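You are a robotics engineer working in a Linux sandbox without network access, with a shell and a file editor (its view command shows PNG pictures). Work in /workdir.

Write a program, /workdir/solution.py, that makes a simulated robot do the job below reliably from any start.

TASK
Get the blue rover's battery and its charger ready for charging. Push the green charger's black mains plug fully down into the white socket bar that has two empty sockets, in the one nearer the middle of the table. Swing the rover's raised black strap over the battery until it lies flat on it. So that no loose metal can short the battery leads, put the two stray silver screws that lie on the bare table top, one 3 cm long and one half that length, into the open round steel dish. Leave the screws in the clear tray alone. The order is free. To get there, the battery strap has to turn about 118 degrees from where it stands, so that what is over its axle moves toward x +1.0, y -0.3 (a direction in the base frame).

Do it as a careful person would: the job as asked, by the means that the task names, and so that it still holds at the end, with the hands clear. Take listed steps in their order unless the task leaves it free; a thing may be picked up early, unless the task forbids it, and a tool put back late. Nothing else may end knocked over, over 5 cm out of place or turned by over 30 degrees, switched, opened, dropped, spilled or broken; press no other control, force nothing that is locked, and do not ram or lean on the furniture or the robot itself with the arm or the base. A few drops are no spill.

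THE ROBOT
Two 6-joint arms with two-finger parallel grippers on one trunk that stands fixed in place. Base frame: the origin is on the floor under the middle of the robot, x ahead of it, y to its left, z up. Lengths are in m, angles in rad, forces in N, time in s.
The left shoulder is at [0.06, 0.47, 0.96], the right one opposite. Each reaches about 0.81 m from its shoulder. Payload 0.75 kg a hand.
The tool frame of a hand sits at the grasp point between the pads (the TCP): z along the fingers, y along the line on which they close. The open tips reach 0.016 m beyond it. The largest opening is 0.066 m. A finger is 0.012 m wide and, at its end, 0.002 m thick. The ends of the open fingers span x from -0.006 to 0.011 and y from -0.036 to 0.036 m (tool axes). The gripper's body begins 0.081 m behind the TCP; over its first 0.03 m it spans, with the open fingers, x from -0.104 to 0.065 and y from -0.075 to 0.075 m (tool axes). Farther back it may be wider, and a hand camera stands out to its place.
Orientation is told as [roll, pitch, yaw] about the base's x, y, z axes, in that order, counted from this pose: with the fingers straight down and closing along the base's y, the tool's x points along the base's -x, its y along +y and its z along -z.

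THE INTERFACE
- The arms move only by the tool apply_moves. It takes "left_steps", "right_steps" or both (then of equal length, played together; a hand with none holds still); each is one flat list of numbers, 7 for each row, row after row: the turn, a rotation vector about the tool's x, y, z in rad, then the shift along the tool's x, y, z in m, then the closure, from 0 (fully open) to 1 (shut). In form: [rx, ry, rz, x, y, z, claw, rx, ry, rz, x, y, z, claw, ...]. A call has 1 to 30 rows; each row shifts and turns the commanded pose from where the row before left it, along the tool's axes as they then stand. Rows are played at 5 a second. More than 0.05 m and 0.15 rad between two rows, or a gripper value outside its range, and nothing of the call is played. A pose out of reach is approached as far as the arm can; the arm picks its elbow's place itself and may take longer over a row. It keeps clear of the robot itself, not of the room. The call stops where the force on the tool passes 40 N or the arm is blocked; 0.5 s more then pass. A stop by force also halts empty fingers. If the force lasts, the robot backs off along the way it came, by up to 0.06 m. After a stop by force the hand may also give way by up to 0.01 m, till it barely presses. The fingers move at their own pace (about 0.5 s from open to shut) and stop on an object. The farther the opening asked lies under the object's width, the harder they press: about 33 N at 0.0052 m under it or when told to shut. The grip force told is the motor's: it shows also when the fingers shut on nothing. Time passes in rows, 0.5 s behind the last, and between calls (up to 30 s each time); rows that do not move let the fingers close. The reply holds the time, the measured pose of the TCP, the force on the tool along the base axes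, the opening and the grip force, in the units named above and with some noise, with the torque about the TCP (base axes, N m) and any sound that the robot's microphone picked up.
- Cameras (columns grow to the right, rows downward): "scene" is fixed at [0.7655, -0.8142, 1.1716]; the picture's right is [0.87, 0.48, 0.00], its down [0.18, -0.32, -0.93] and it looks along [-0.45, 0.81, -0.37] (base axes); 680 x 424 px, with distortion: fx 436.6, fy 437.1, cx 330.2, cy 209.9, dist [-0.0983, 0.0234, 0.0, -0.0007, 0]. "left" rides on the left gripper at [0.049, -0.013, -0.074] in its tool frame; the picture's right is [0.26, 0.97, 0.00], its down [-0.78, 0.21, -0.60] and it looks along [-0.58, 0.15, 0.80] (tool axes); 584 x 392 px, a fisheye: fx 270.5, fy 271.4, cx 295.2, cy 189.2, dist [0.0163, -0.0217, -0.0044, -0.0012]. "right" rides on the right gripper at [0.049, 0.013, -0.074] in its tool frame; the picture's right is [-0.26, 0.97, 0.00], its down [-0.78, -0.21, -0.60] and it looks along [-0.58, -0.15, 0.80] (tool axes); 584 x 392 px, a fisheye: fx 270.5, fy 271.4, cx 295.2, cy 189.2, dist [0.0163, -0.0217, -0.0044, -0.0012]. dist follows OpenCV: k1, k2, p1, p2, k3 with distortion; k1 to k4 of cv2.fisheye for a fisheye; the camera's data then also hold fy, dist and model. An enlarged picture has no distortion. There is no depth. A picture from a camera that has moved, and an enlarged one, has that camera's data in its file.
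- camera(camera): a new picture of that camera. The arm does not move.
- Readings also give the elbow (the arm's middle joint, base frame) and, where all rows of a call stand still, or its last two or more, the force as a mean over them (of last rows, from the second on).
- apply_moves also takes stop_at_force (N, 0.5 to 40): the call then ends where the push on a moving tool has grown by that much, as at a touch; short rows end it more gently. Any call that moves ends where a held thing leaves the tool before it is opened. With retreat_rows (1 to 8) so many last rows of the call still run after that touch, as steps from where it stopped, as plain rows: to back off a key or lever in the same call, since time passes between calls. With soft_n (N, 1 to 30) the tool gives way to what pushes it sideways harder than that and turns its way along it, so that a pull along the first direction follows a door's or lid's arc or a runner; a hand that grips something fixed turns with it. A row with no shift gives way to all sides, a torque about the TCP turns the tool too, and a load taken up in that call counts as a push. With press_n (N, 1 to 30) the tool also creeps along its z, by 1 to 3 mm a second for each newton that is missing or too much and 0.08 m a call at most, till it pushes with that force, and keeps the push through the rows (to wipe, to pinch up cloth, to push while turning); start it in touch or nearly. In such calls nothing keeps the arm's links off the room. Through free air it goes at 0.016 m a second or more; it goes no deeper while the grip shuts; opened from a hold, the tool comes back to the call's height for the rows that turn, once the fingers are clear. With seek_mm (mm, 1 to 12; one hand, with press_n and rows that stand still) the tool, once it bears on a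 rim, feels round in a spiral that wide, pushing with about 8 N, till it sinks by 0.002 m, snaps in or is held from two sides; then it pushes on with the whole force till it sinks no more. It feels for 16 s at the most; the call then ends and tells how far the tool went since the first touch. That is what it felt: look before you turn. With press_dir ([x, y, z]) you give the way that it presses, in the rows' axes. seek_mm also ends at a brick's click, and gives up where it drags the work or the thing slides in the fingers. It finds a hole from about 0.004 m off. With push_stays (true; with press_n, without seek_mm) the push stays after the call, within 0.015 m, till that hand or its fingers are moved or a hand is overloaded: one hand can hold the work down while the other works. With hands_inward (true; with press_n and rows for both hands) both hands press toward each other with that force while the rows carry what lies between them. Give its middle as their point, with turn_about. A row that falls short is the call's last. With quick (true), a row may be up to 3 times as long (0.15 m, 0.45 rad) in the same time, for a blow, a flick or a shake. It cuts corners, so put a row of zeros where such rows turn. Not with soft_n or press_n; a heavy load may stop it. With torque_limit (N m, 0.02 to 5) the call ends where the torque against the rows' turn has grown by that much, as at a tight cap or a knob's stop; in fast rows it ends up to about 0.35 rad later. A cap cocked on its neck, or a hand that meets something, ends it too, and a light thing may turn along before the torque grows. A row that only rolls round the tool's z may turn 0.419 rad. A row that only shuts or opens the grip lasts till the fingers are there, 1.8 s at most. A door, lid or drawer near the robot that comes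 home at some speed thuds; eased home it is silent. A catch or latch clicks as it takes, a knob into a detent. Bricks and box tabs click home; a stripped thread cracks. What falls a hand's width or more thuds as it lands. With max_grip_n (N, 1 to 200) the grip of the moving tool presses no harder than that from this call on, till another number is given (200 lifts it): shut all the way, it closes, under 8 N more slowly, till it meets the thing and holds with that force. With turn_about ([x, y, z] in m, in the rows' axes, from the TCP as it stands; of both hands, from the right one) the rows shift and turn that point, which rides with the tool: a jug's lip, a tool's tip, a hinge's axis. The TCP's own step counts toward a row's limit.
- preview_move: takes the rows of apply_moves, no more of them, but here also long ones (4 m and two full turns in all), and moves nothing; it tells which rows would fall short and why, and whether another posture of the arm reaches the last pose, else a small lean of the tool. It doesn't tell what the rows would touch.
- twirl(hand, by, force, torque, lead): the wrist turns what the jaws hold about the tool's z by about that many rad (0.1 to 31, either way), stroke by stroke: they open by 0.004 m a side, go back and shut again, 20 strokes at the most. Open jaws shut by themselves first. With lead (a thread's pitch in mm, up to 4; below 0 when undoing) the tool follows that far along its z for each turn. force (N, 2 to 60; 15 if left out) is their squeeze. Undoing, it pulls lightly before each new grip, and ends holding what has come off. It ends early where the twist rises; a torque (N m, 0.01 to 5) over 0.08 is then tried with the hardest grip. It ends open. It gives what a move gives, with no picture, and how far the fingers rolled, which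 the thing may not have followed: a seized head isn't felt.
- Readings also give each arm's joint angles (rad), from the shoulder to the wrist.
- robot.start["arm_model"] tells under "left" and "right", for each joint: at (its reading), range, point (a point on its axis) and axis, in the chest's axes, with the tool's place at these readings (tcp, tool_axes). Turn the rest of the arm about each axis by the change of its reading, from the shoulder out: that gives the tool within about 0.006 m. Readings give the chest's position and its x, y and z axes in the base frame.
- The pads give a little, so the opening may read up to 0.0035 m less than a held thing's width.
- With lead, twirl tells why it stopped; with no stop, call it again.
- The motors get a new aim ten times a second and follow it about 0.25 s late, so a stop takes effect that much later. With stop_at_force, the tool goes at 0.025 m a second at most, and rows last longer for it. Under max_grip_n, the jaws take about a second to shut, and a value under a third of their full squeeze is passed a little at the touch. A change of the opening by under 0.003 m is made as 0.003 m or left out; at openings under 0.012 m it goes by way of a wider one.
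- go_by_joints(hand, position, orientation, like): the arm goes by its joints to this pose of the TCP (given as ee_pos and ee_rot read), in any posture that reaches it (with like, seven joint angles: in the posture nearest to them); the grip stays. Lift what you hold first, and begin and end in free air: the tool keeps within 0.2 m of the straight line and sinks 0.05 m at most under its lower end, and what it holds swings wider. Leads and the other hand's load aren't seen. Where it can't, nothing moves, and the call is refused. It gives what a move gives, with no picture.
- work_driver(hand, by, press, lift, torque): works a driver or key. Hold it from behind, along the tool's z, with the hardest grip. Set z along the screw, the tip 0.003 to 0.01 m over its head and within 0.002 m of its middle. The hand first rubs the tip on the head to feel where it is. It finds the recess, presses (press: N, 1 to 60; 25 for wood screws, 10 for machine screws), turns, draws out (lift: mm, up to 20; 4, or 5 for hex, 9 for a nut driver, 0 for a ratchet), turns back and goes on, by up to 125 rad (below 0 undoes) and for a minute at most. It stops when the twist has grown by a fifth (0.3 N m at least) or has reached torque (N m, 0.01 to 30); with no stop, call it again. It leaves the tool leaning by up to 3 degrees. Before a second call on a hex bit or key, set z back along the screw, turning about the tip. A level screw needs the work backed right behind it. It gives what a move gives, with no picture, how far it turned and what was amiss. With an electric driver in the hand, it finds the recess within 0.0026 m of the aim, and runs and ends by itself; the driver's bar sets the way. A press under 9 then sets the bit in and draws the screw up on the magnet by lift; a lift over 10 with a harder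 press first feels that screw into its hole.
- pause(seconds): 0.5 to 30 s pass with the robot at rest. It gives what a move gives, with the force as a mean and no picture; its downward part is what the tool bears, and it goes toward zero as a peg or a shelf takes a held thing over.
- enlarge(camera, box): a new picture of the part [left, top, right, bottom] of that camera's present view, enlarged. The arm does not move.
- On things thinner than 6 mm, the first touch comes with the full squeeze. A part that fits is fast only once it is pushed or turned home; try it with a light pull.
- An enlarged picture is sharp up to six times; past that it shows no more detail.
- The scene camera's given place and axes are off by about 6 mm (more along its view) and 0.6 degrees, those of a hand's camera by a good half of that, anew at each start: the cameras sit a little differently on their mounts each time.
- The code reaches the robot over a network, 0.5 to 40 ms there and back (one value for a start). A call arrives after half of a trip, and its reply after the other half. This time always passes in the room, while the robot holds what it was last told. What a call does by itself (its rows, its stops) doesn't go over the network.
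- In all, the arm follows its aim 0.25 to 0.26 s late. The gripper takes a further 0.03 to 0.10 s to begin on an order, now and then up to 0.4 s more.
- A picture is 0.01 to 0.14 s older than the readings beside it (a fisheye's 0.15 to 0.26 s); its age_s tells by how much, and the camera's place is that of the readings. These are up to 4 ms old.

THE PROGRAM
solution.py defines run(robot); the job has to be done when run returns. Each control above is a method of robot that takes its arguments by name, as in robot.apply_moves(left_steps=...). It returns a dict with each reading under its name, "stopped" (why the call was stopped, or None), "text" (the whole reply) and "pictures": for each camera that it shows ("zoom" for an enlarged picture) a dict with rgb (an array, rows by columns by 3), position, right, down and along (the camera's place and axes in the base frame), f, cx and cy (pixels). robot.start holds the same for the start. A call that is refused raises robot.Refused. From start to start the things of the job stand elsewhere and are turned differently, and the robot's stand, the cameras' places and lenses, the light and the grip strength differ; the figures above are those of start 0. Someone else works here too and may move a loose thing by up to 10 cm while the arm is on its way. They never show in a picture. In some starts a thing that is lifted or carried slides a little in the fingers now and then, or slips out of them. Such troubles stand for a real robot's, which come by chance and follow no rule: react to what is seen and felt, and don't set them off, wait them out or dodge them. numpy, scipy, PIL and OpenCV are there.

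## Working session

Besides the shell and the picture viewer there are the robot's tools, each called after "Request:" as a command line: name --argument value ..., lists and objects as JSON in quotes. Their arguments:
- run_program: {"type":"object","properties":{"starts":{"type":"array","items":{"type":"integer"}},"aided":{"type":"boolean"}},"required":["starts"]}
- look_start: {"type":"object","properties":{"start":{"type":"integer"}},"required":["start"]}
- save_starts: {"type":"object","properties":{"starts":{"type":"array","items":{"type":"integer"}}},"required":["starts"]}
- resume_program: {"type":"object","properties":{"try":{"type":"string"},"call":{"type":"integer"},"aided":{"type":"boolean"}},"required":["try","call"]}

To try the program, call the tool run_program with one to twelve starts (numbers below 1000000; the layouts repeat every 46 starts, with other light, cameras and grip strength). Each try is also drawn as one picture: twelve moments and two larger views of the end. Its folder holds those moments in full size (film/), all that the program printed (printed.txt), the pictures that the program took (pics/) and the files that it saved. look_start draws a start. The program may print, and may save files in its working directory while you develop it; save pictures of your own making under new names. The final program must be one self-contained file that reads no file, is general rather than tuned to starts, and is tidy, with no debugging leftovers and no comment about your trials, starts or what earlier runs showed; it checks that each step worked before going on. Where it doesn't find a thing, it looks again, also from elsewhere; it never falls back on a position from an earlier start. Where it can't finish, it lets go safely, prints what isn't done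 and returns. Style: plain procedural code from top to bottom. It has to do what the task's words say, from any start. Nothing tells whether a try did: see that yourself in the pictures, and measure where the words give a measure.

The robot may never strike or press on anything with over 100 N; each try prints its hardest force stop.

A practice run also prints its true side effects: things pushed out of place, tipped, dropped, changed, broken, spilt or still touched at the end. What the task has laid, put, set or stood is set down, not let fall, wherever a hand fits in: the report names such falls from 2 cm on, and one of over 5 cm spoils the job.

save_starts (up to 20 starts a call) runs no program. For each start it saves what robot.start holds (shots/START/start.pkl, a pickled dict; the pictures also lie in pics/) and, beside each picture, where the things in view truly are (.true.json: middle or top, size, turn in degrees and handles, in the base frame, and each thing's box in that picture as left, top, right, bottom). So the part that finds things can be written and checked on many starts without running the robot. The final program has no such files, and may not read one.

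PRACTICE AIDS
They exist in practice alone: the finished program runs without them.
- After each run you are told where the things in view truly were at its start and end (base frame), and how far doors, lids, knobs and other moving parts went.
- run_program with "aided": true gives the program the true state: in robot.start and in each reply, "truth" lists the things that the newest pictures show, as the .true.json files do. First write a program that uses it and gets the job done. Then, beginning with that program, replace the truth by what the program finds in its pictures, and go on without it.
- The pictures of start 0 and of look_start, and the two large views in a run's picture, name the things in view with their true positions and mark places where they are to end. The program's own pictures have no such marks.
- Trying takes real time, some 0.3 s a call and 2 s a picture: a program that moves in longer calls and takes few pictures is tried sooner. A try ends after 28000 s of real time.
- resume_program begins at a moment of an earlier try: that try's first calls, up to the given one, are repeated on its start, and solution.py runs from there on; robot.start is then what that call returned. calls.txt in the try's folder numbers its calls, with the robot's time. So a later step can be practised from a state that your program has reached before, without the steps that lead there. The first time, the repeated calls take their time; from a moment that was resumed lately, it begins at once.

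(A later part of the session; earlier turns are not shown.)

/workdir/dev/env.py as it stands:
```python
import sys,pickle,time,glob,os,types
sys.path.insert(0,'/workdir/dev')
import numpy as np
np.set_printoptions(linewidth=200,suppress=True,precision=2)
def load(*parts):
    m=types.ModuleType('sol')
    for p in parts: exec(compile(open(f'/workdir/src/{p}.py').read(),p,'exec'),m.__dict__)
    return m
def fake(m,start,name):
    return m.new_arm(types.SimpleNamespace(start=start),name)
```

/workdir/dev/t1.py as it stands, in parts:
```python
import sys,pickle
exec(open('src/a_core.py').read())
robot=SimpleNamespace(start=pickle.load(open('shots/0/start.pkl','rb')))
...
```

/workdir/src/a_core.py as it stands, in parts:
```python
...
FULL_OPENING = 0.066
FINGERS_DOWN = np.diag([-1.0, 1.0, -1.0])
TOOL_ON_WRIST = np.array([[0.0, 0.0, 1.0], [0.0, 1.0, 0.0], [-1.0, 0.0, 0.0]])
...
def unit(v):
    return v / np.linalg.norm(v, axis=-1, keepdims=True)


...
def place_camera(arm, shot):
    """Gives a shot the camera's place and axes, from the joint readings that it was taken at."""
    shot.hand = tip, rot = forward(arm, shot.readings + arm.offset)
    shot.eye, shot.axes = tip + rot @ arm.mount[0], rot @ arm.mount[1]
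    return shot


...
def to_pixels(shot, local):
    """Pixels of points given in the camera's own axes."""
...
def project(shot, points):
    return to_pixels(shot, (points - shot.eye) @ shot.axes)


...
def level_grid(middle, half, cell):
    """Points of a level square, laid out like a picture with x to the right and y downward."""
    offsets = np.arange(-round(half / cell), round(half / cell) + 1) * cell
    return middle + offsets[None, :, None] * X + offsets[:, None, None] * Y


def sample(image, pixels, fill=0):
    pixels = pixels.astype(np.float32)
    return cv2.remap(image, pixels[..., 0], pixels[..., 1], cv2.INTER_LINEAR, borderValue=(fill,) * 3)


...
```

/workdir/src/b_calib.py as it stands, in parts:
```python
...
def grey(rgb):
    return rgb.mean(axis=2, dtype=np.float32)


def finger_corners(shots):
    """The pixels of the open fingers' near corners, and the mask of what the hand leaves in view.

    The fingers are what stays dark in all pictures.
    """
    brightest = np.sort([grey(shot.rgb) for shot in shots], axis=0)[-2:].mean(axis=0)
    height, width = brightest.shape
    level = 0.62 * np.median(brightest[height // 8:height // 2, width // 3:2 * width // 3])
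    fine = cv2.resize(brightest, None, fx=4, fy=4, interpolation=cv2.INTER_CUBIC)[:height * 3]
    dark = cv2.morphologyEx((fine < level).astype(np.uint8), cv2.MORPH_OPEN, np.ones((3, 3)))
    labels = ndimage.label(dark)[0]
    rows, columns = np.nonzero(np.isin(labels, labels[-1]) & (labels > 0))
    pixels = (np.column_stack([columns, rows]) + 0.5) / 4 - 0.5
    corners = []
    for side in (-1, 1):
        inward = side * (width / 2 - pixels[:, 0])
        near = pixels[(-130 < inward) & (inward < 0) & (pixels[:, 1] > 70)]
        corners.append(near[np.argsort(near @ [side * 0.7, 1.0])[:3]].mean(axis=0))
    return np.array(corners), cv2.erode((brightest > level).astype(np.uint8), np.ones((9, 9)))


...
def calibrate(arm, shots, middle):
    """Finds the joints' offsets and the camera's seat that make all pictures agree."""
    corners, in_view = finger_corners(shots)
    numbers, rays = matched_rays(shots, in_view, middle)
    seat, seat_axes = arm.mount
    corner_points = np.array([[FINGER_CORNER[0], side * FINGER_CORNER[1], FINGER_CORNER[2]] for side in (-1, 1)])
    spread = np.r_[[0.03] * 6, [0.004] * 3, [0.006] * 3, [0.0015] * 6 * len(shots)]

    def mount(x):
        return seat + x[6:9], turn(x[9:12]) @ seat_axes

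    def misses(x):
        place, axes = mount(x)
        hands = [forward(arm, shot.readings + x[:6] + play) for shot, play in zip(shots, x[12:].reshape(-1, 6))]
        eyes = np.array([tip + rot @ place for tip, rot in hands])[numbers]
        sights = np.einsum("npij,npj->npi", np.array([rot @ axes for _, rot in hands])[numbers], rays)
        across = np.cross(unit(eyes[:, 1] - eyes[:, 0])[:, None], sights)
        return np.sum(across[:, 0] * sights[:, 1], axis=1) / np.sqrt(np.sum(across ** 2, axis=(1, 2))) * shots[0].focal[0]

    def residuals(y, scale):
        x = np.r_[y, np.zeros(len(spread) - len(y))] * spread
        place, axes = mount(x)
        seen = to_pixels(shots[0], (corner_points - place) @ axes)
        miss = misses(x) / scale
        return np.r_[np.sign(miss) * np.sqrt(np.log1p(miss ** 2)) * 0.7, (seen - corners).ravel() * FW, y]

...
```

View /workdir/dev/a.png

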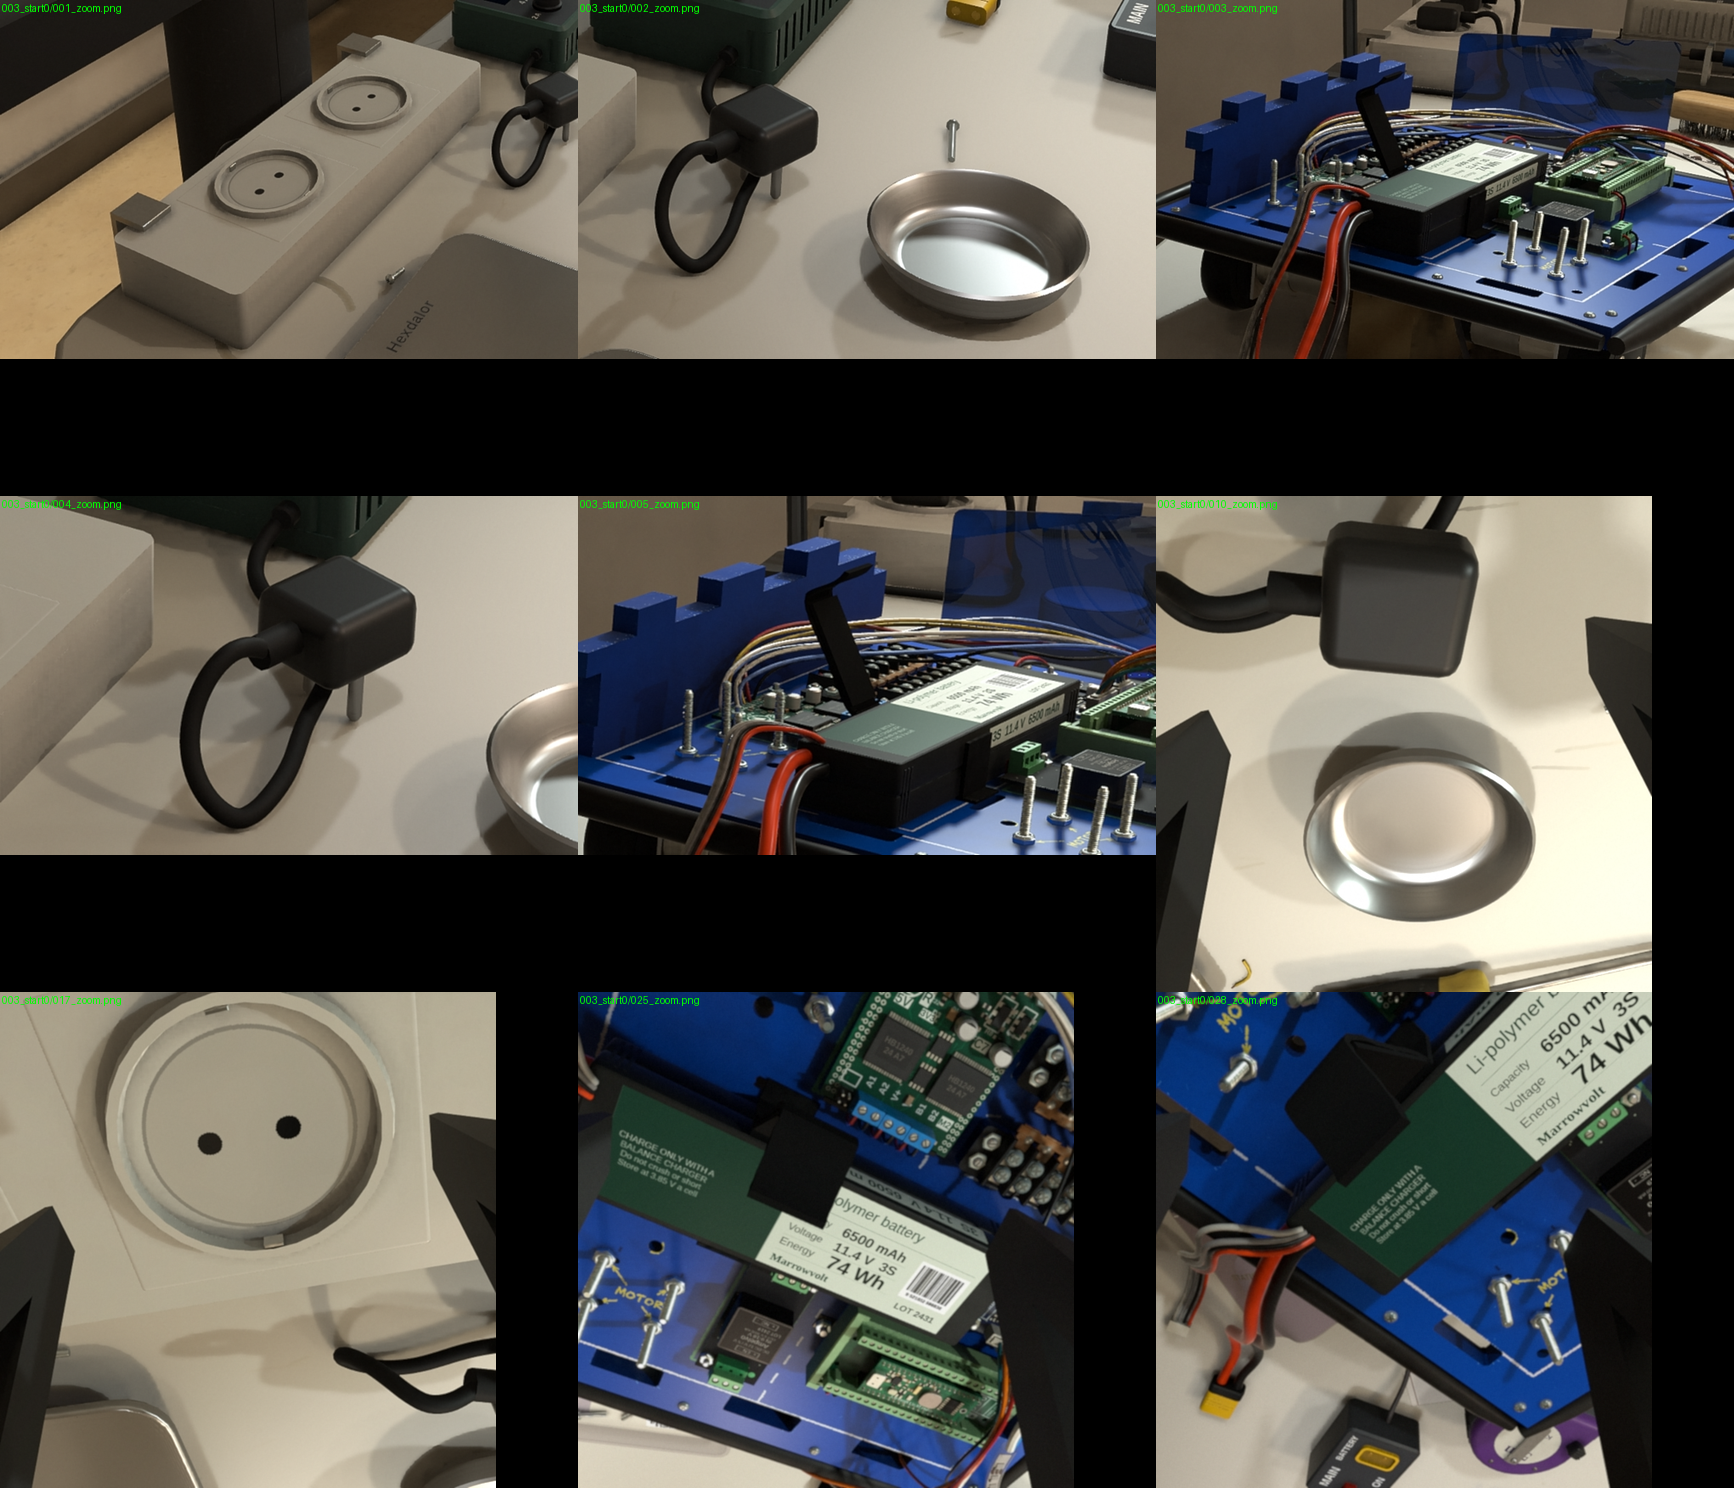

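```bash
cd /workdir && python3 - <<'EOF'
import re
s=open('src/b_calib.py').read()
s=s.replace("[:, :]\n","\n")
s=s.replace("""        miss = misses(x) / scale
        return np.r_[np.sign(miss) * np.sqrt(np.log1p(miss ** 2)) * 0.7, (seen - corners).ravel() * FW, y]""","""        return np.r_[0.7 * tamed(misses(x) / scale), 4 * tamed((seen - corners).ravel() / (4 * scale)), y]""")
s=s.replace("[[FINGER_CORNER[0], side * FINGER_CORNER[1], FINGER_CORNER[2]] for side in (-1, 1)])","[FINGER_CORNER * [1, side, 1] for side in (-1, 1)])").replace("corner_points = np.array([FINGER","corner_points = np.array([FINGER")
s=s.replace("brightest = np.sort([grey(shot.rgb) for shot in shots], axis=0)[-2:].mean(axis=0)","brightest = np.max([grey(shot.rgb) for shot in shots], axis=0)")
s=s.replace('''def finger_corners''','''def tamed(miss):
    """Misses as they count in a robust fit: large ones hardly more than moderate ones."""
    return np.sign(miss) * np.sqrt(np.log1p(miss ** 2))


def finger_corners''')
open('src/b_calib.py','w').write(s)
s=open('src/a_core.py').read()
s=s.replace("FINGERS_DOWN = np","FINGER_CORNER = np.array([0.0078, 0.0334, 0.0003])\nPAD_MIDDLE = np.array([0.0025, 0.0, 0.0])\nFINGERS_DOWN = np",1)
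open('src/a_core.py','w').write(s)
EOF
cat > dev/t2.py <<'EOF'
from env import *
m=load('a_core','b_calib')
for d in sorted(glob.glob('/workdir/runs/007_*')):
    T=pickle.load(open(d+'/tour.pkl','rb'));T['truth']=pickle.load(open(d+'/calls.pkl','rb'))[2]
    for name,shots,mid,al in(('right',T['R'],(0.58,-0.2,0.76),T['R']+T['Z']),('left',T['L'][:-1],(0.55,0.22,0.83),T['L'])):
        a=fake(m,T['start'],name);t=time.time();ok=m.calibrate(a,shots,np.array(mid));g=a.dbg
        seen=m.to_pixels(shots[0],(np.array([m.FINGER_CORNER*[1,s,1] for s in(-1,1)])-a.mount[0])@a.mount[1])
        print(d[-7:],name,ok,g['n'],'med %.2f t %.1f'%(g['med'],time.time()-t),g['x'][:12]*1000,'corner res',(seen-g['corners']).ravel())
        for s in al: m.place_camera(a,s)
        a.robot=None;T[name]=a
    pickle.dump(T,open(d+'/cal.pkl','wb'))
EOF
cd dev && python3 t2.py
```

```text
_start0 right True 561 med 0.22 t 4.4 [ -0.    13.18  -5.19 -38.24 -11.43   1.9    4.72   0.89  -6.49   1.78   0.41   2.17] corner res [-0.07 -0.1  -0.15  0.14]
_start0 left True 825 med 0.18 t 3.8 [  0.     7.66   3.41  15.43   1.34 -58.32   2.7   -0.04  -1.85  -5.66  -4.05  -9.89] corner res [-0.33  0.53  0.09 -0.5 ]
_start1 right True 555 med 0.20 t 4.4 [  0.    -2.21  -6.42 -19.95  42.1   26.83   3.09   0.47  -6.2   -1.51   1.41   1.88] corner res [-0.13 -0.03 -0.05  0.04]
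_start1 left True 762 med 0.19 t 3.9 [  0.     2.02  -7.52 -60.02  18.86 -45.07   3.17   1.36  -2.19  -0.26   0.37  -4.85] corner res [-16.42  15.95   0.07  -0.24]
start13 right True 460 med 0.22 t 3.9 [  0.   -10.08  -1.33 -30.28 -11.41 -65.28  -1.03   4.25   0.32  -2.44  -5.45  -2.15] corner res [ 0.07 -0.05 -0.09  0.09]
start13 left True 972 med 0.18 t 4.1 [-0.   -4.92 -6.71 20.07  8.32 14.07  0.86 -1.46 -1.16 -4.62 -1.9  -1.68] corner res [-0.09  0.04 -0.03 -0.05]
start28 right True 513 med 0.18 t 4.4 [  0.     0.85   0.12  58.47  19.93 -59.93  -4.46   0.88   4.15   2.39  -0.44   3.55] corner res [ 0.01 -0.23 -0.1   0.34]
start28 left True 856 med 0.17 t 3.4 [  0.     1.76   3.81 -32.22  19.5   13.82  -0.11  -0.01  -2.05  -0.79  -5.91   1.72] corner res [-0.03 -0.08 -0.08  0.12]
_start3 right True 1108 med 0.15 t 4.7 [  0.     9.74  -8.67  28.79 -24.03  -7.76  -1.68  -2.26  -3.84  -5.25  -0.58   5.35] corner res [-0.24 -0.16 -0.05  0.3 ]
_start3 left True 930 med 0.21 t 3.4 [ -0.    -9.05  -2.05 -11.75  12.58  28.22   1.86  -1.69   1.53  -3.84   1.39  -8.12] corner res [-0.03  0.32 -0.01 -0.33]
_start4 right True 1189 med 0.14 t 5.1 [  0.    -0.19  -1.42 -10.58  22.85  12.75   0.5    4.97  -4.11   0.8    1.5    3.32] corner res [-0.05 -0.2  -0.15  0.18]
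_start4 left True 842 med 0.22 t 3.6 [ -0.     4.44  -0.49 -40.09 -60.23 -83.28  -3.61  -0.03  -2.54   3.42  -1.58  -3.69] corner res [-0.01  0.42 -0.01 -0.23]
_start5 right True 930 med 0.19 t 4.8 [  0.     2.89   2.32  61.95 -23.44 -17.93   7.09   0.71 -10.28  -1.95  -3.09   4.42] corner res [-0.26 -0.17  0.11  0.22]
_start5 left True 1058 med 0.18 t 3.7 [ -0.     6.72  -9.26  72.4  -46.72  24.26  -5.18   1.     1.28   1.6   -3.77   0.01] corner res [-0.11 -0.06 -0.01  0.06]
_start8 right True 643 med 0.23 t 4.4 [  0.    -0.02   3.5   38.    -1.66 -13.87   2.52   3.29   1.17  -1.14   5.83   2.14] corner res [ 0.01 -0.14  0.    0.13]
_start8 left True 957 med 0.22 t 3.5 [ -0.     8.59  -3.81  41.84 -43.93 -81.    -1.96  -1.3   -2.15  -0.84   1.62  -2.63] corner res [-0.21  0.2   0.08 -0.24]
```

```bash
cd /workdir && cat > dev/t3.py <<'EOF'
from env import *
import cv2
m=load('a_core','b_calib')
rows=[]
for d in sorted(glob.glob('/workdir/runs/007_*'))[:4]:
    T=pickle.load(open(d+'/cal.pkl','rb'));a=T['right']
    row=[]
    for z,mode in((0.742,'med'),(0.775,'hi')):
        g=m.level_grid(np.array([0.55,-0.22,z]),0.32,0.0015)
        st=[]
        for s in T['R']:
            p=m.project(s,g);im=m.sample(s.rgb,p).astype(np.float32);ok=(m.sample(a.in_view,p)>0)&(m.unit(g-s.eye)[...,2]<-0.55)
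            im[~ok]=np.nan;st.append(im)
        o=np.nanmedian(st,0) if mode=='med' else np.nanmax(st,0)
        row.append(np.nan_to_num(o).astype(np.uint8))
    g=m.level_grid(np.array([0.52,0.27,0.853]),0.16,0.00075);st=[]
    for s in T['L'][:-1]:
        p=m.project(s,g);im=m.sample(s.rgb,p).astype(np.float32);ok=(m.sample(T['left'].in_view,p)>0)&(m.unit(g-s.eye)[...,2]<-0.55)
        im[~ok]=np.nan;st.append(im)
    row.append(np.nan_to_num(np.nanmedian(st,0)).astype(np.uint8))
    rows.append(np.hstack(row))
cv2.imwrite('/workdir/dev/a.png',np.vstack(rows)[...,::-1])
EOF
cd dev && python3 -W ignore t3.py
```

```text
(no output)
```

View /workdir/dev/a.png

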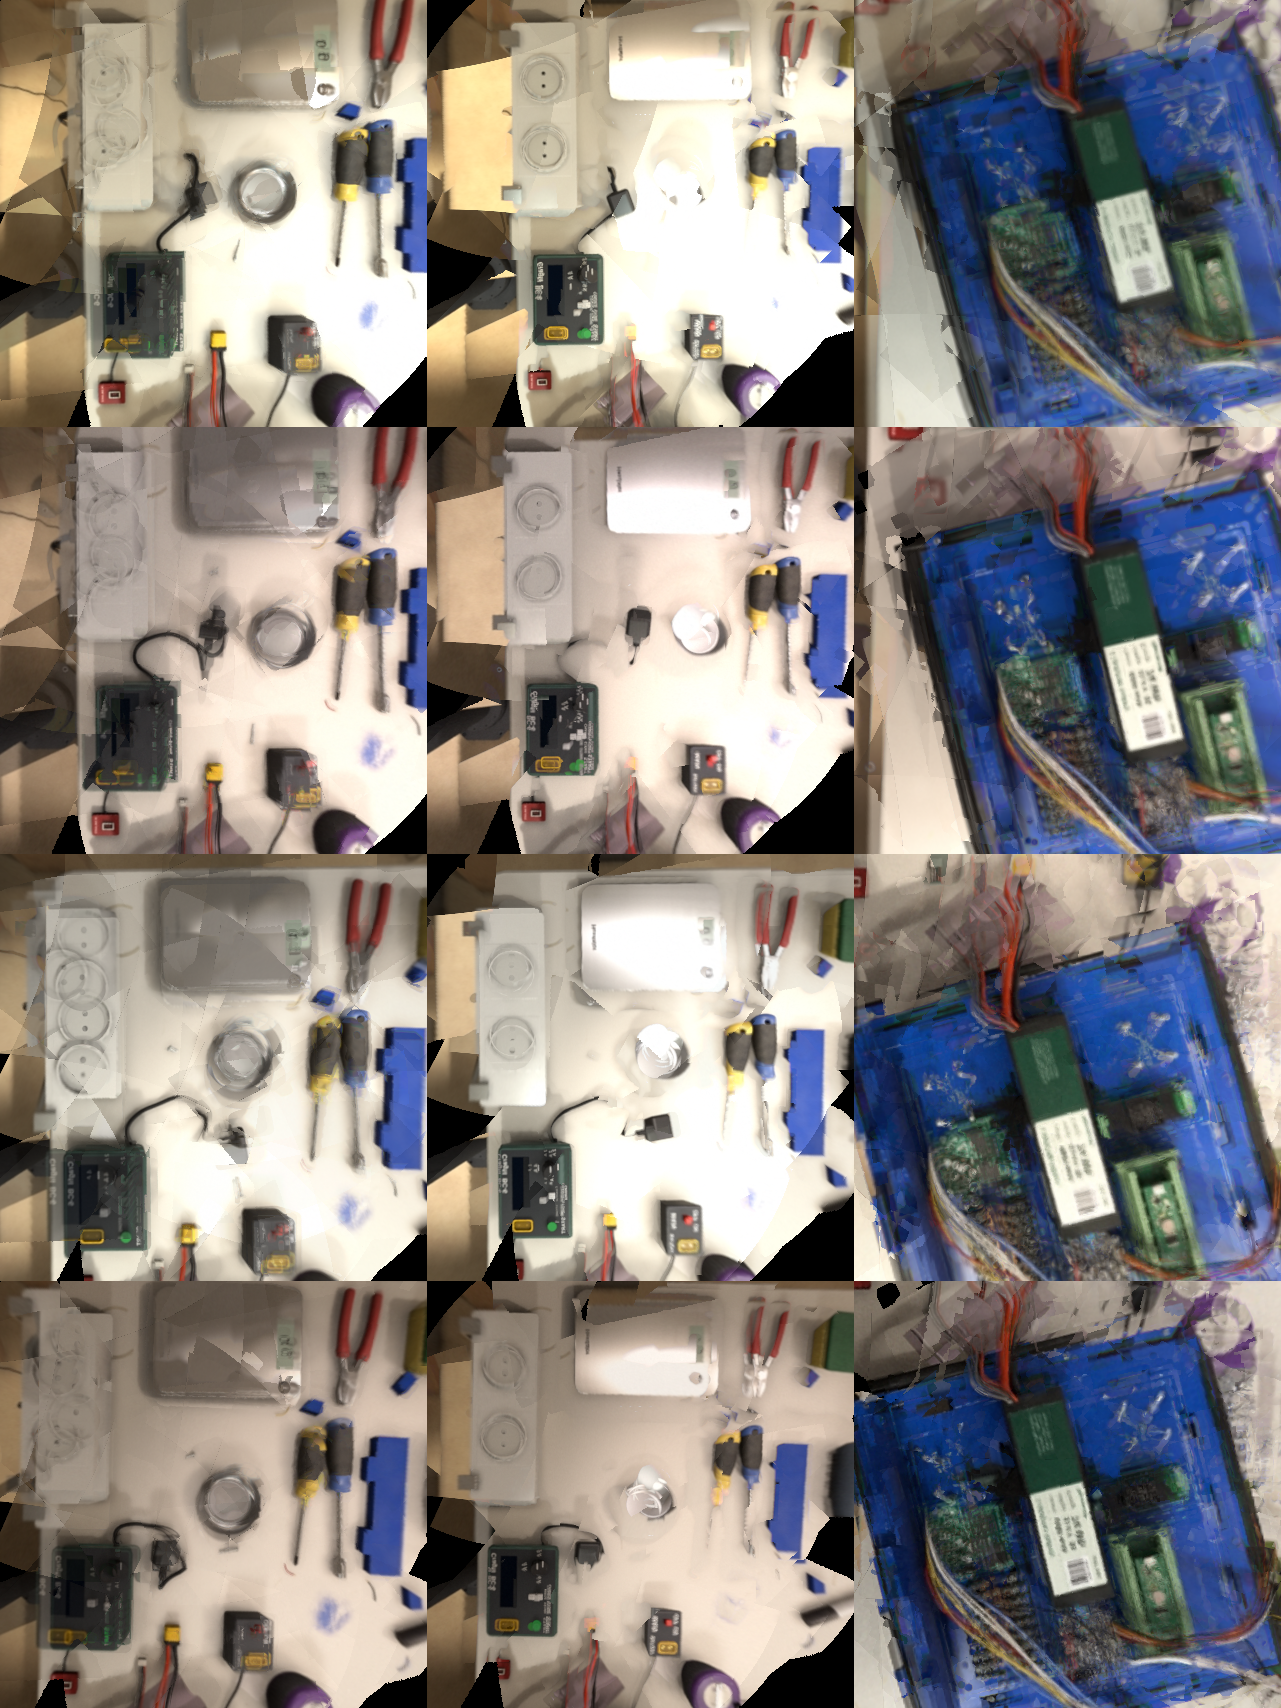

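```bash
cd /workdir && python3 - <<'EOF'
import json,glob,numpy as np
for s in range(30):
    T={}
    for f in glob.glob(f'shots/{s}/pics/*.true.json'):
        for t in json.load(open(f))['things']: T[t['name']]=t
    o=np.array(T['socket']['centre'][:2]) if 'socket' in T else None
    def g(n):
        if n not in T: return '        ---         '
        c=np.array(T[n]['centre'][:2]);r=c-o+[0.402,-0.31]
        return '%.3f %+.3f %+4d %2d r%.2f'%(r[0],r[1],T[n]['yaw'],T[n]['tilt'],np.linalg.norm(c-[0.06,-0.47]))
    print('%2d'%s,o,'| P',g('battery charger plug'),'| D',g('steel parts dish')[:12],'| L',g('long screw'),'| S',g('short screw'))
EOF
```

```text
 0 [ 0.402 -0.31 ] | P 0.516 -0.228  -20  2 r0.52 | D 0.619 -0.243 | L 0.581 -0.152  -73  3 r0.61 | S 0.492 -0.411  +83  6 r0.44
 1 [ 0.402 -0.31 ] | P 0.551 -0.242 -173  2 r0.54 | D 0.649 -0.225 | L 0.609 -0.078  -84  3 r0.67 | S 0.552 -0.317 +160  6 r0.52
 2 [ 0.352 -0.26 ] | P 0.530 -0.305  +48  1 r0.47 | D 0.640 -0.250 | L 0.578 -0.175 -172  3 r0.58 | S 0.582 -0.336  +72  6 r0.51
 3 [ 0.352 -0.36 ] | P 0.530 -0.314 +118  0 r0.43 | D 0.627 -0.213 | L 0.590 -0.031 +144  3 r0.62 | S 0.598 -0.332   -9  6 r0.50
 4 [ 0.352 -0.36 ] | P 0.530 -0.248  +52  2 r0.45 | D 0.627 -0.264 | L         ---          | S         ---         
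 5 [ 0.352 -0.31 ] | P 0.550 -0.277 -136  4 r0.48 | D 0.638 -0.169 | L 0.680 -0.076  +10  3 r0.69 | S 0.642 -0.352   -1  6 r0.54
 6 [ 0.352 -0.36 ] | P 0.556 -0.226   -4  1 r0.49 | D 0.640 -0.250 | L 0.585 -0.140  -19  3 r0.55 | S 0.687 -0.320 +110  6 r0.59
 7 [ 0.352 -0.31 ] | P 0.509 -0.246   -2  2 r0.46 | D 0.630 -0.255 | L 0.571 -0.081 -150  3 r0.60 | S         ---         
 8 [ 0.352 -0.21 ] | P 0.500 -0.295  +15  3 r0.48 | D 0.617 -0.187 | L 0.609 -0.091 -132  3 r0.69 | S 0.470 -0.383  +63  6 r0.41
 9 [ 0.352 -0.31 ] | P 0.514 -0.230 +104  1 r0.47 | D 0.627 -0.235 | L         ---          | S 0.541 -0.284 -129  6 r0.47
10 [ 0.352 -0.31 ] | P 0.542 -0.203 -101  1 r0.51 | D 0.640 -0.250 | L 0.675 -0.167 +100  3 r0.64 | S         ---         
11 [ 0.352 -0.31 ] | P 0.524 -0.250  -39  2 r0.47 | D 0.609 -0.230 | L 0.624 -0.101 -176  3 r0.63 | S         ---         
12 [ 0.402 -0.31 ] | P 0.526 -0.213  +85  1 r0.53 | D 0.627 -0.238 | L 0.672 -0.165  -48  3 r0.68 | S 0.612 -0.317 +169  6 r0.57
13 [ 0.352 -0.26 ] | P 0.618 -0.173 -100  2 r0.62 | D 0.629 -0.281 | L 0.623 -0.088 -101  3 r0.67 | S         ---         
14 [ 0.352 -0.26 ] | P 0.590 -0.171 -128  1 r0.59 | D 0.631 -0.280 | L         ---          | S 0.491 -0.408  +44  6 r0.40
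15 [ 0.402 -0.31 ] | P 0.524 -0.214 -167  1 r0.53 | D 0.622 -0.249 | L 0.650 -0.133  -49  3 r0.68 | S 0.670 -0.335  -15  6 r0.62
16 [ 0.352 -0.31 ] | P 0.520 -0.312 -164  3 r0.44 | D 0.640 -0.250 | L 0.609 -0.152 -103  3 r0.59 | S 0.569 -0.275  -41  6 r0.50
17 [ 0.402 -0.31 ] | P 0.538 -0.242  -25  2 r0.53 | D 0.620 -0.291 | L 0.629 -0.092  +77  3 r0.68 | S         ---         
18 [ 0.352 -0.31 ] | P 0.568 -0.148  +54  0 r0.56 | D 0.643 -0.275 | L 0.620 -0.094 +123  3 r0.63 | S 0.470 -0.377 +101  6 r0.37
19 [ 0.352 -0.31 ] | P 0.520 -0.260  +90  0 r0.46 | D 0.616 -0.276 | L         ---          | S         ---         
20 [ 0.352 -0.31 ] | P 0.615 -0.193  +84  6 r0.58 | D 0.638 -0.287 | L 0.670 -0.167 +131  3 r0.64 | S 0.525 -0.328 -137  6 r0.44
21 [ 0.352 -0.36 ] | P 0.528 -0.324  +88  0 r0.43 | D 0.624 -0.223 | L 0.610 -0.122  -85  3 r0.58 | S 0.616 -0.326  -90  6 r0.51
22 [ 0.352 -0.31 ] | P 0.524 -0.207   -7  1 r0.49 | D 0.632 -0.261 | L 0.582 -0.176   +0  3 r0.56 | S 0.534 -0.323 -112  6 r0.45
23 [ 0.352 -0.31 ] | P 0.541 -0.216 -157  0 r0.50 | D 0.643 -0.271 | L 0.615 -0.185 +128  3 r0.58 | S         ---         
24 [ 0.352 -0.31 ] | P 0.530 -0.238 +134  1 r0.48 | D 0.622 -0.249 | L 0.680 -0.155 +129  3 r0.65 | S 0.462 -0.376  +80  6 r0.36
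25 [ 0.402 -0.36 ] | P 0.592 -0.310  +96  2 r0.54 | D 0.637 -0.210 | L 0.595 -0.111 -141  3 r0.62 | S 0.550 -0.316  -34  6 r0.50
26 [ 0.402 -0.26 ] | P 0.520 -0.260  +90  0 r0.53 | D 0.606 -0.254 | L 0.611 -0.162  -94  3 r0.66 | S 0.476 -0.404  +74  6 r0.43
27 [ 0.352 -0.31 ] | P 0.519 -0.260  +90  2 r0.46 | D 0.609 -0.225 | L 0.620 -0.118 -173  3 r0.62 | S 0.530 -0.350 +130  6 r0.44
28 [ 0.352 -0.31 ] | P 0.531 -0.145 +180 23 r0.53 | D 0.630 -0.222 | L 0.632 -0.147 +167  3 r0.61 | S 0.572 -0.289 +161  6 r0.50
29 [ 0.352 -0.26 ] | P 0.527 -0.209  -75  1 r0.52 | D 0.622 -0.274 | L 0.591 -0.144  -33  3 r0.61 | S 0.516 -0.325 -129  6 r0.45
```

```bash
cd /workdir && cat > dev/t4.py <<'EOF'
from env import *
import cv2
m=load('a_core','b_calib')
rows=[]
for d in sorted(glob.glob('/workdir/runs/007_*')):
    T=pickle.load(open(d+'/cal.pkl','rb'));a=T['right'];row=[]
    for name,half,cell,z in(('battery charger plug',0.05,0.0005,0.775),('long screw',0.025,0.00025,0.742),('short screw',0.025,0.00025,0.742)):
        c=np.array(T['truth'][name]['centre']);c[2]=z
        g=m.level_grid(c,half,cell)[:200,:200]
        S=sorted(T['Z'],key=lambda s:np.abs(m.project(s,c)-292).max())[:3]
        for s in S[:3 if name[0]!='b' else 2]: row.append(m.sample(s.rgb,m.project(s,g)))
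    rows.append(np.hstack(row))
cv2.imwrite('/workdir/dev/a.png',np.vstack(rows)[...,::-1])
EOF
cd dev && python3 -W ignore t4.py
```

```text
(no output)
```

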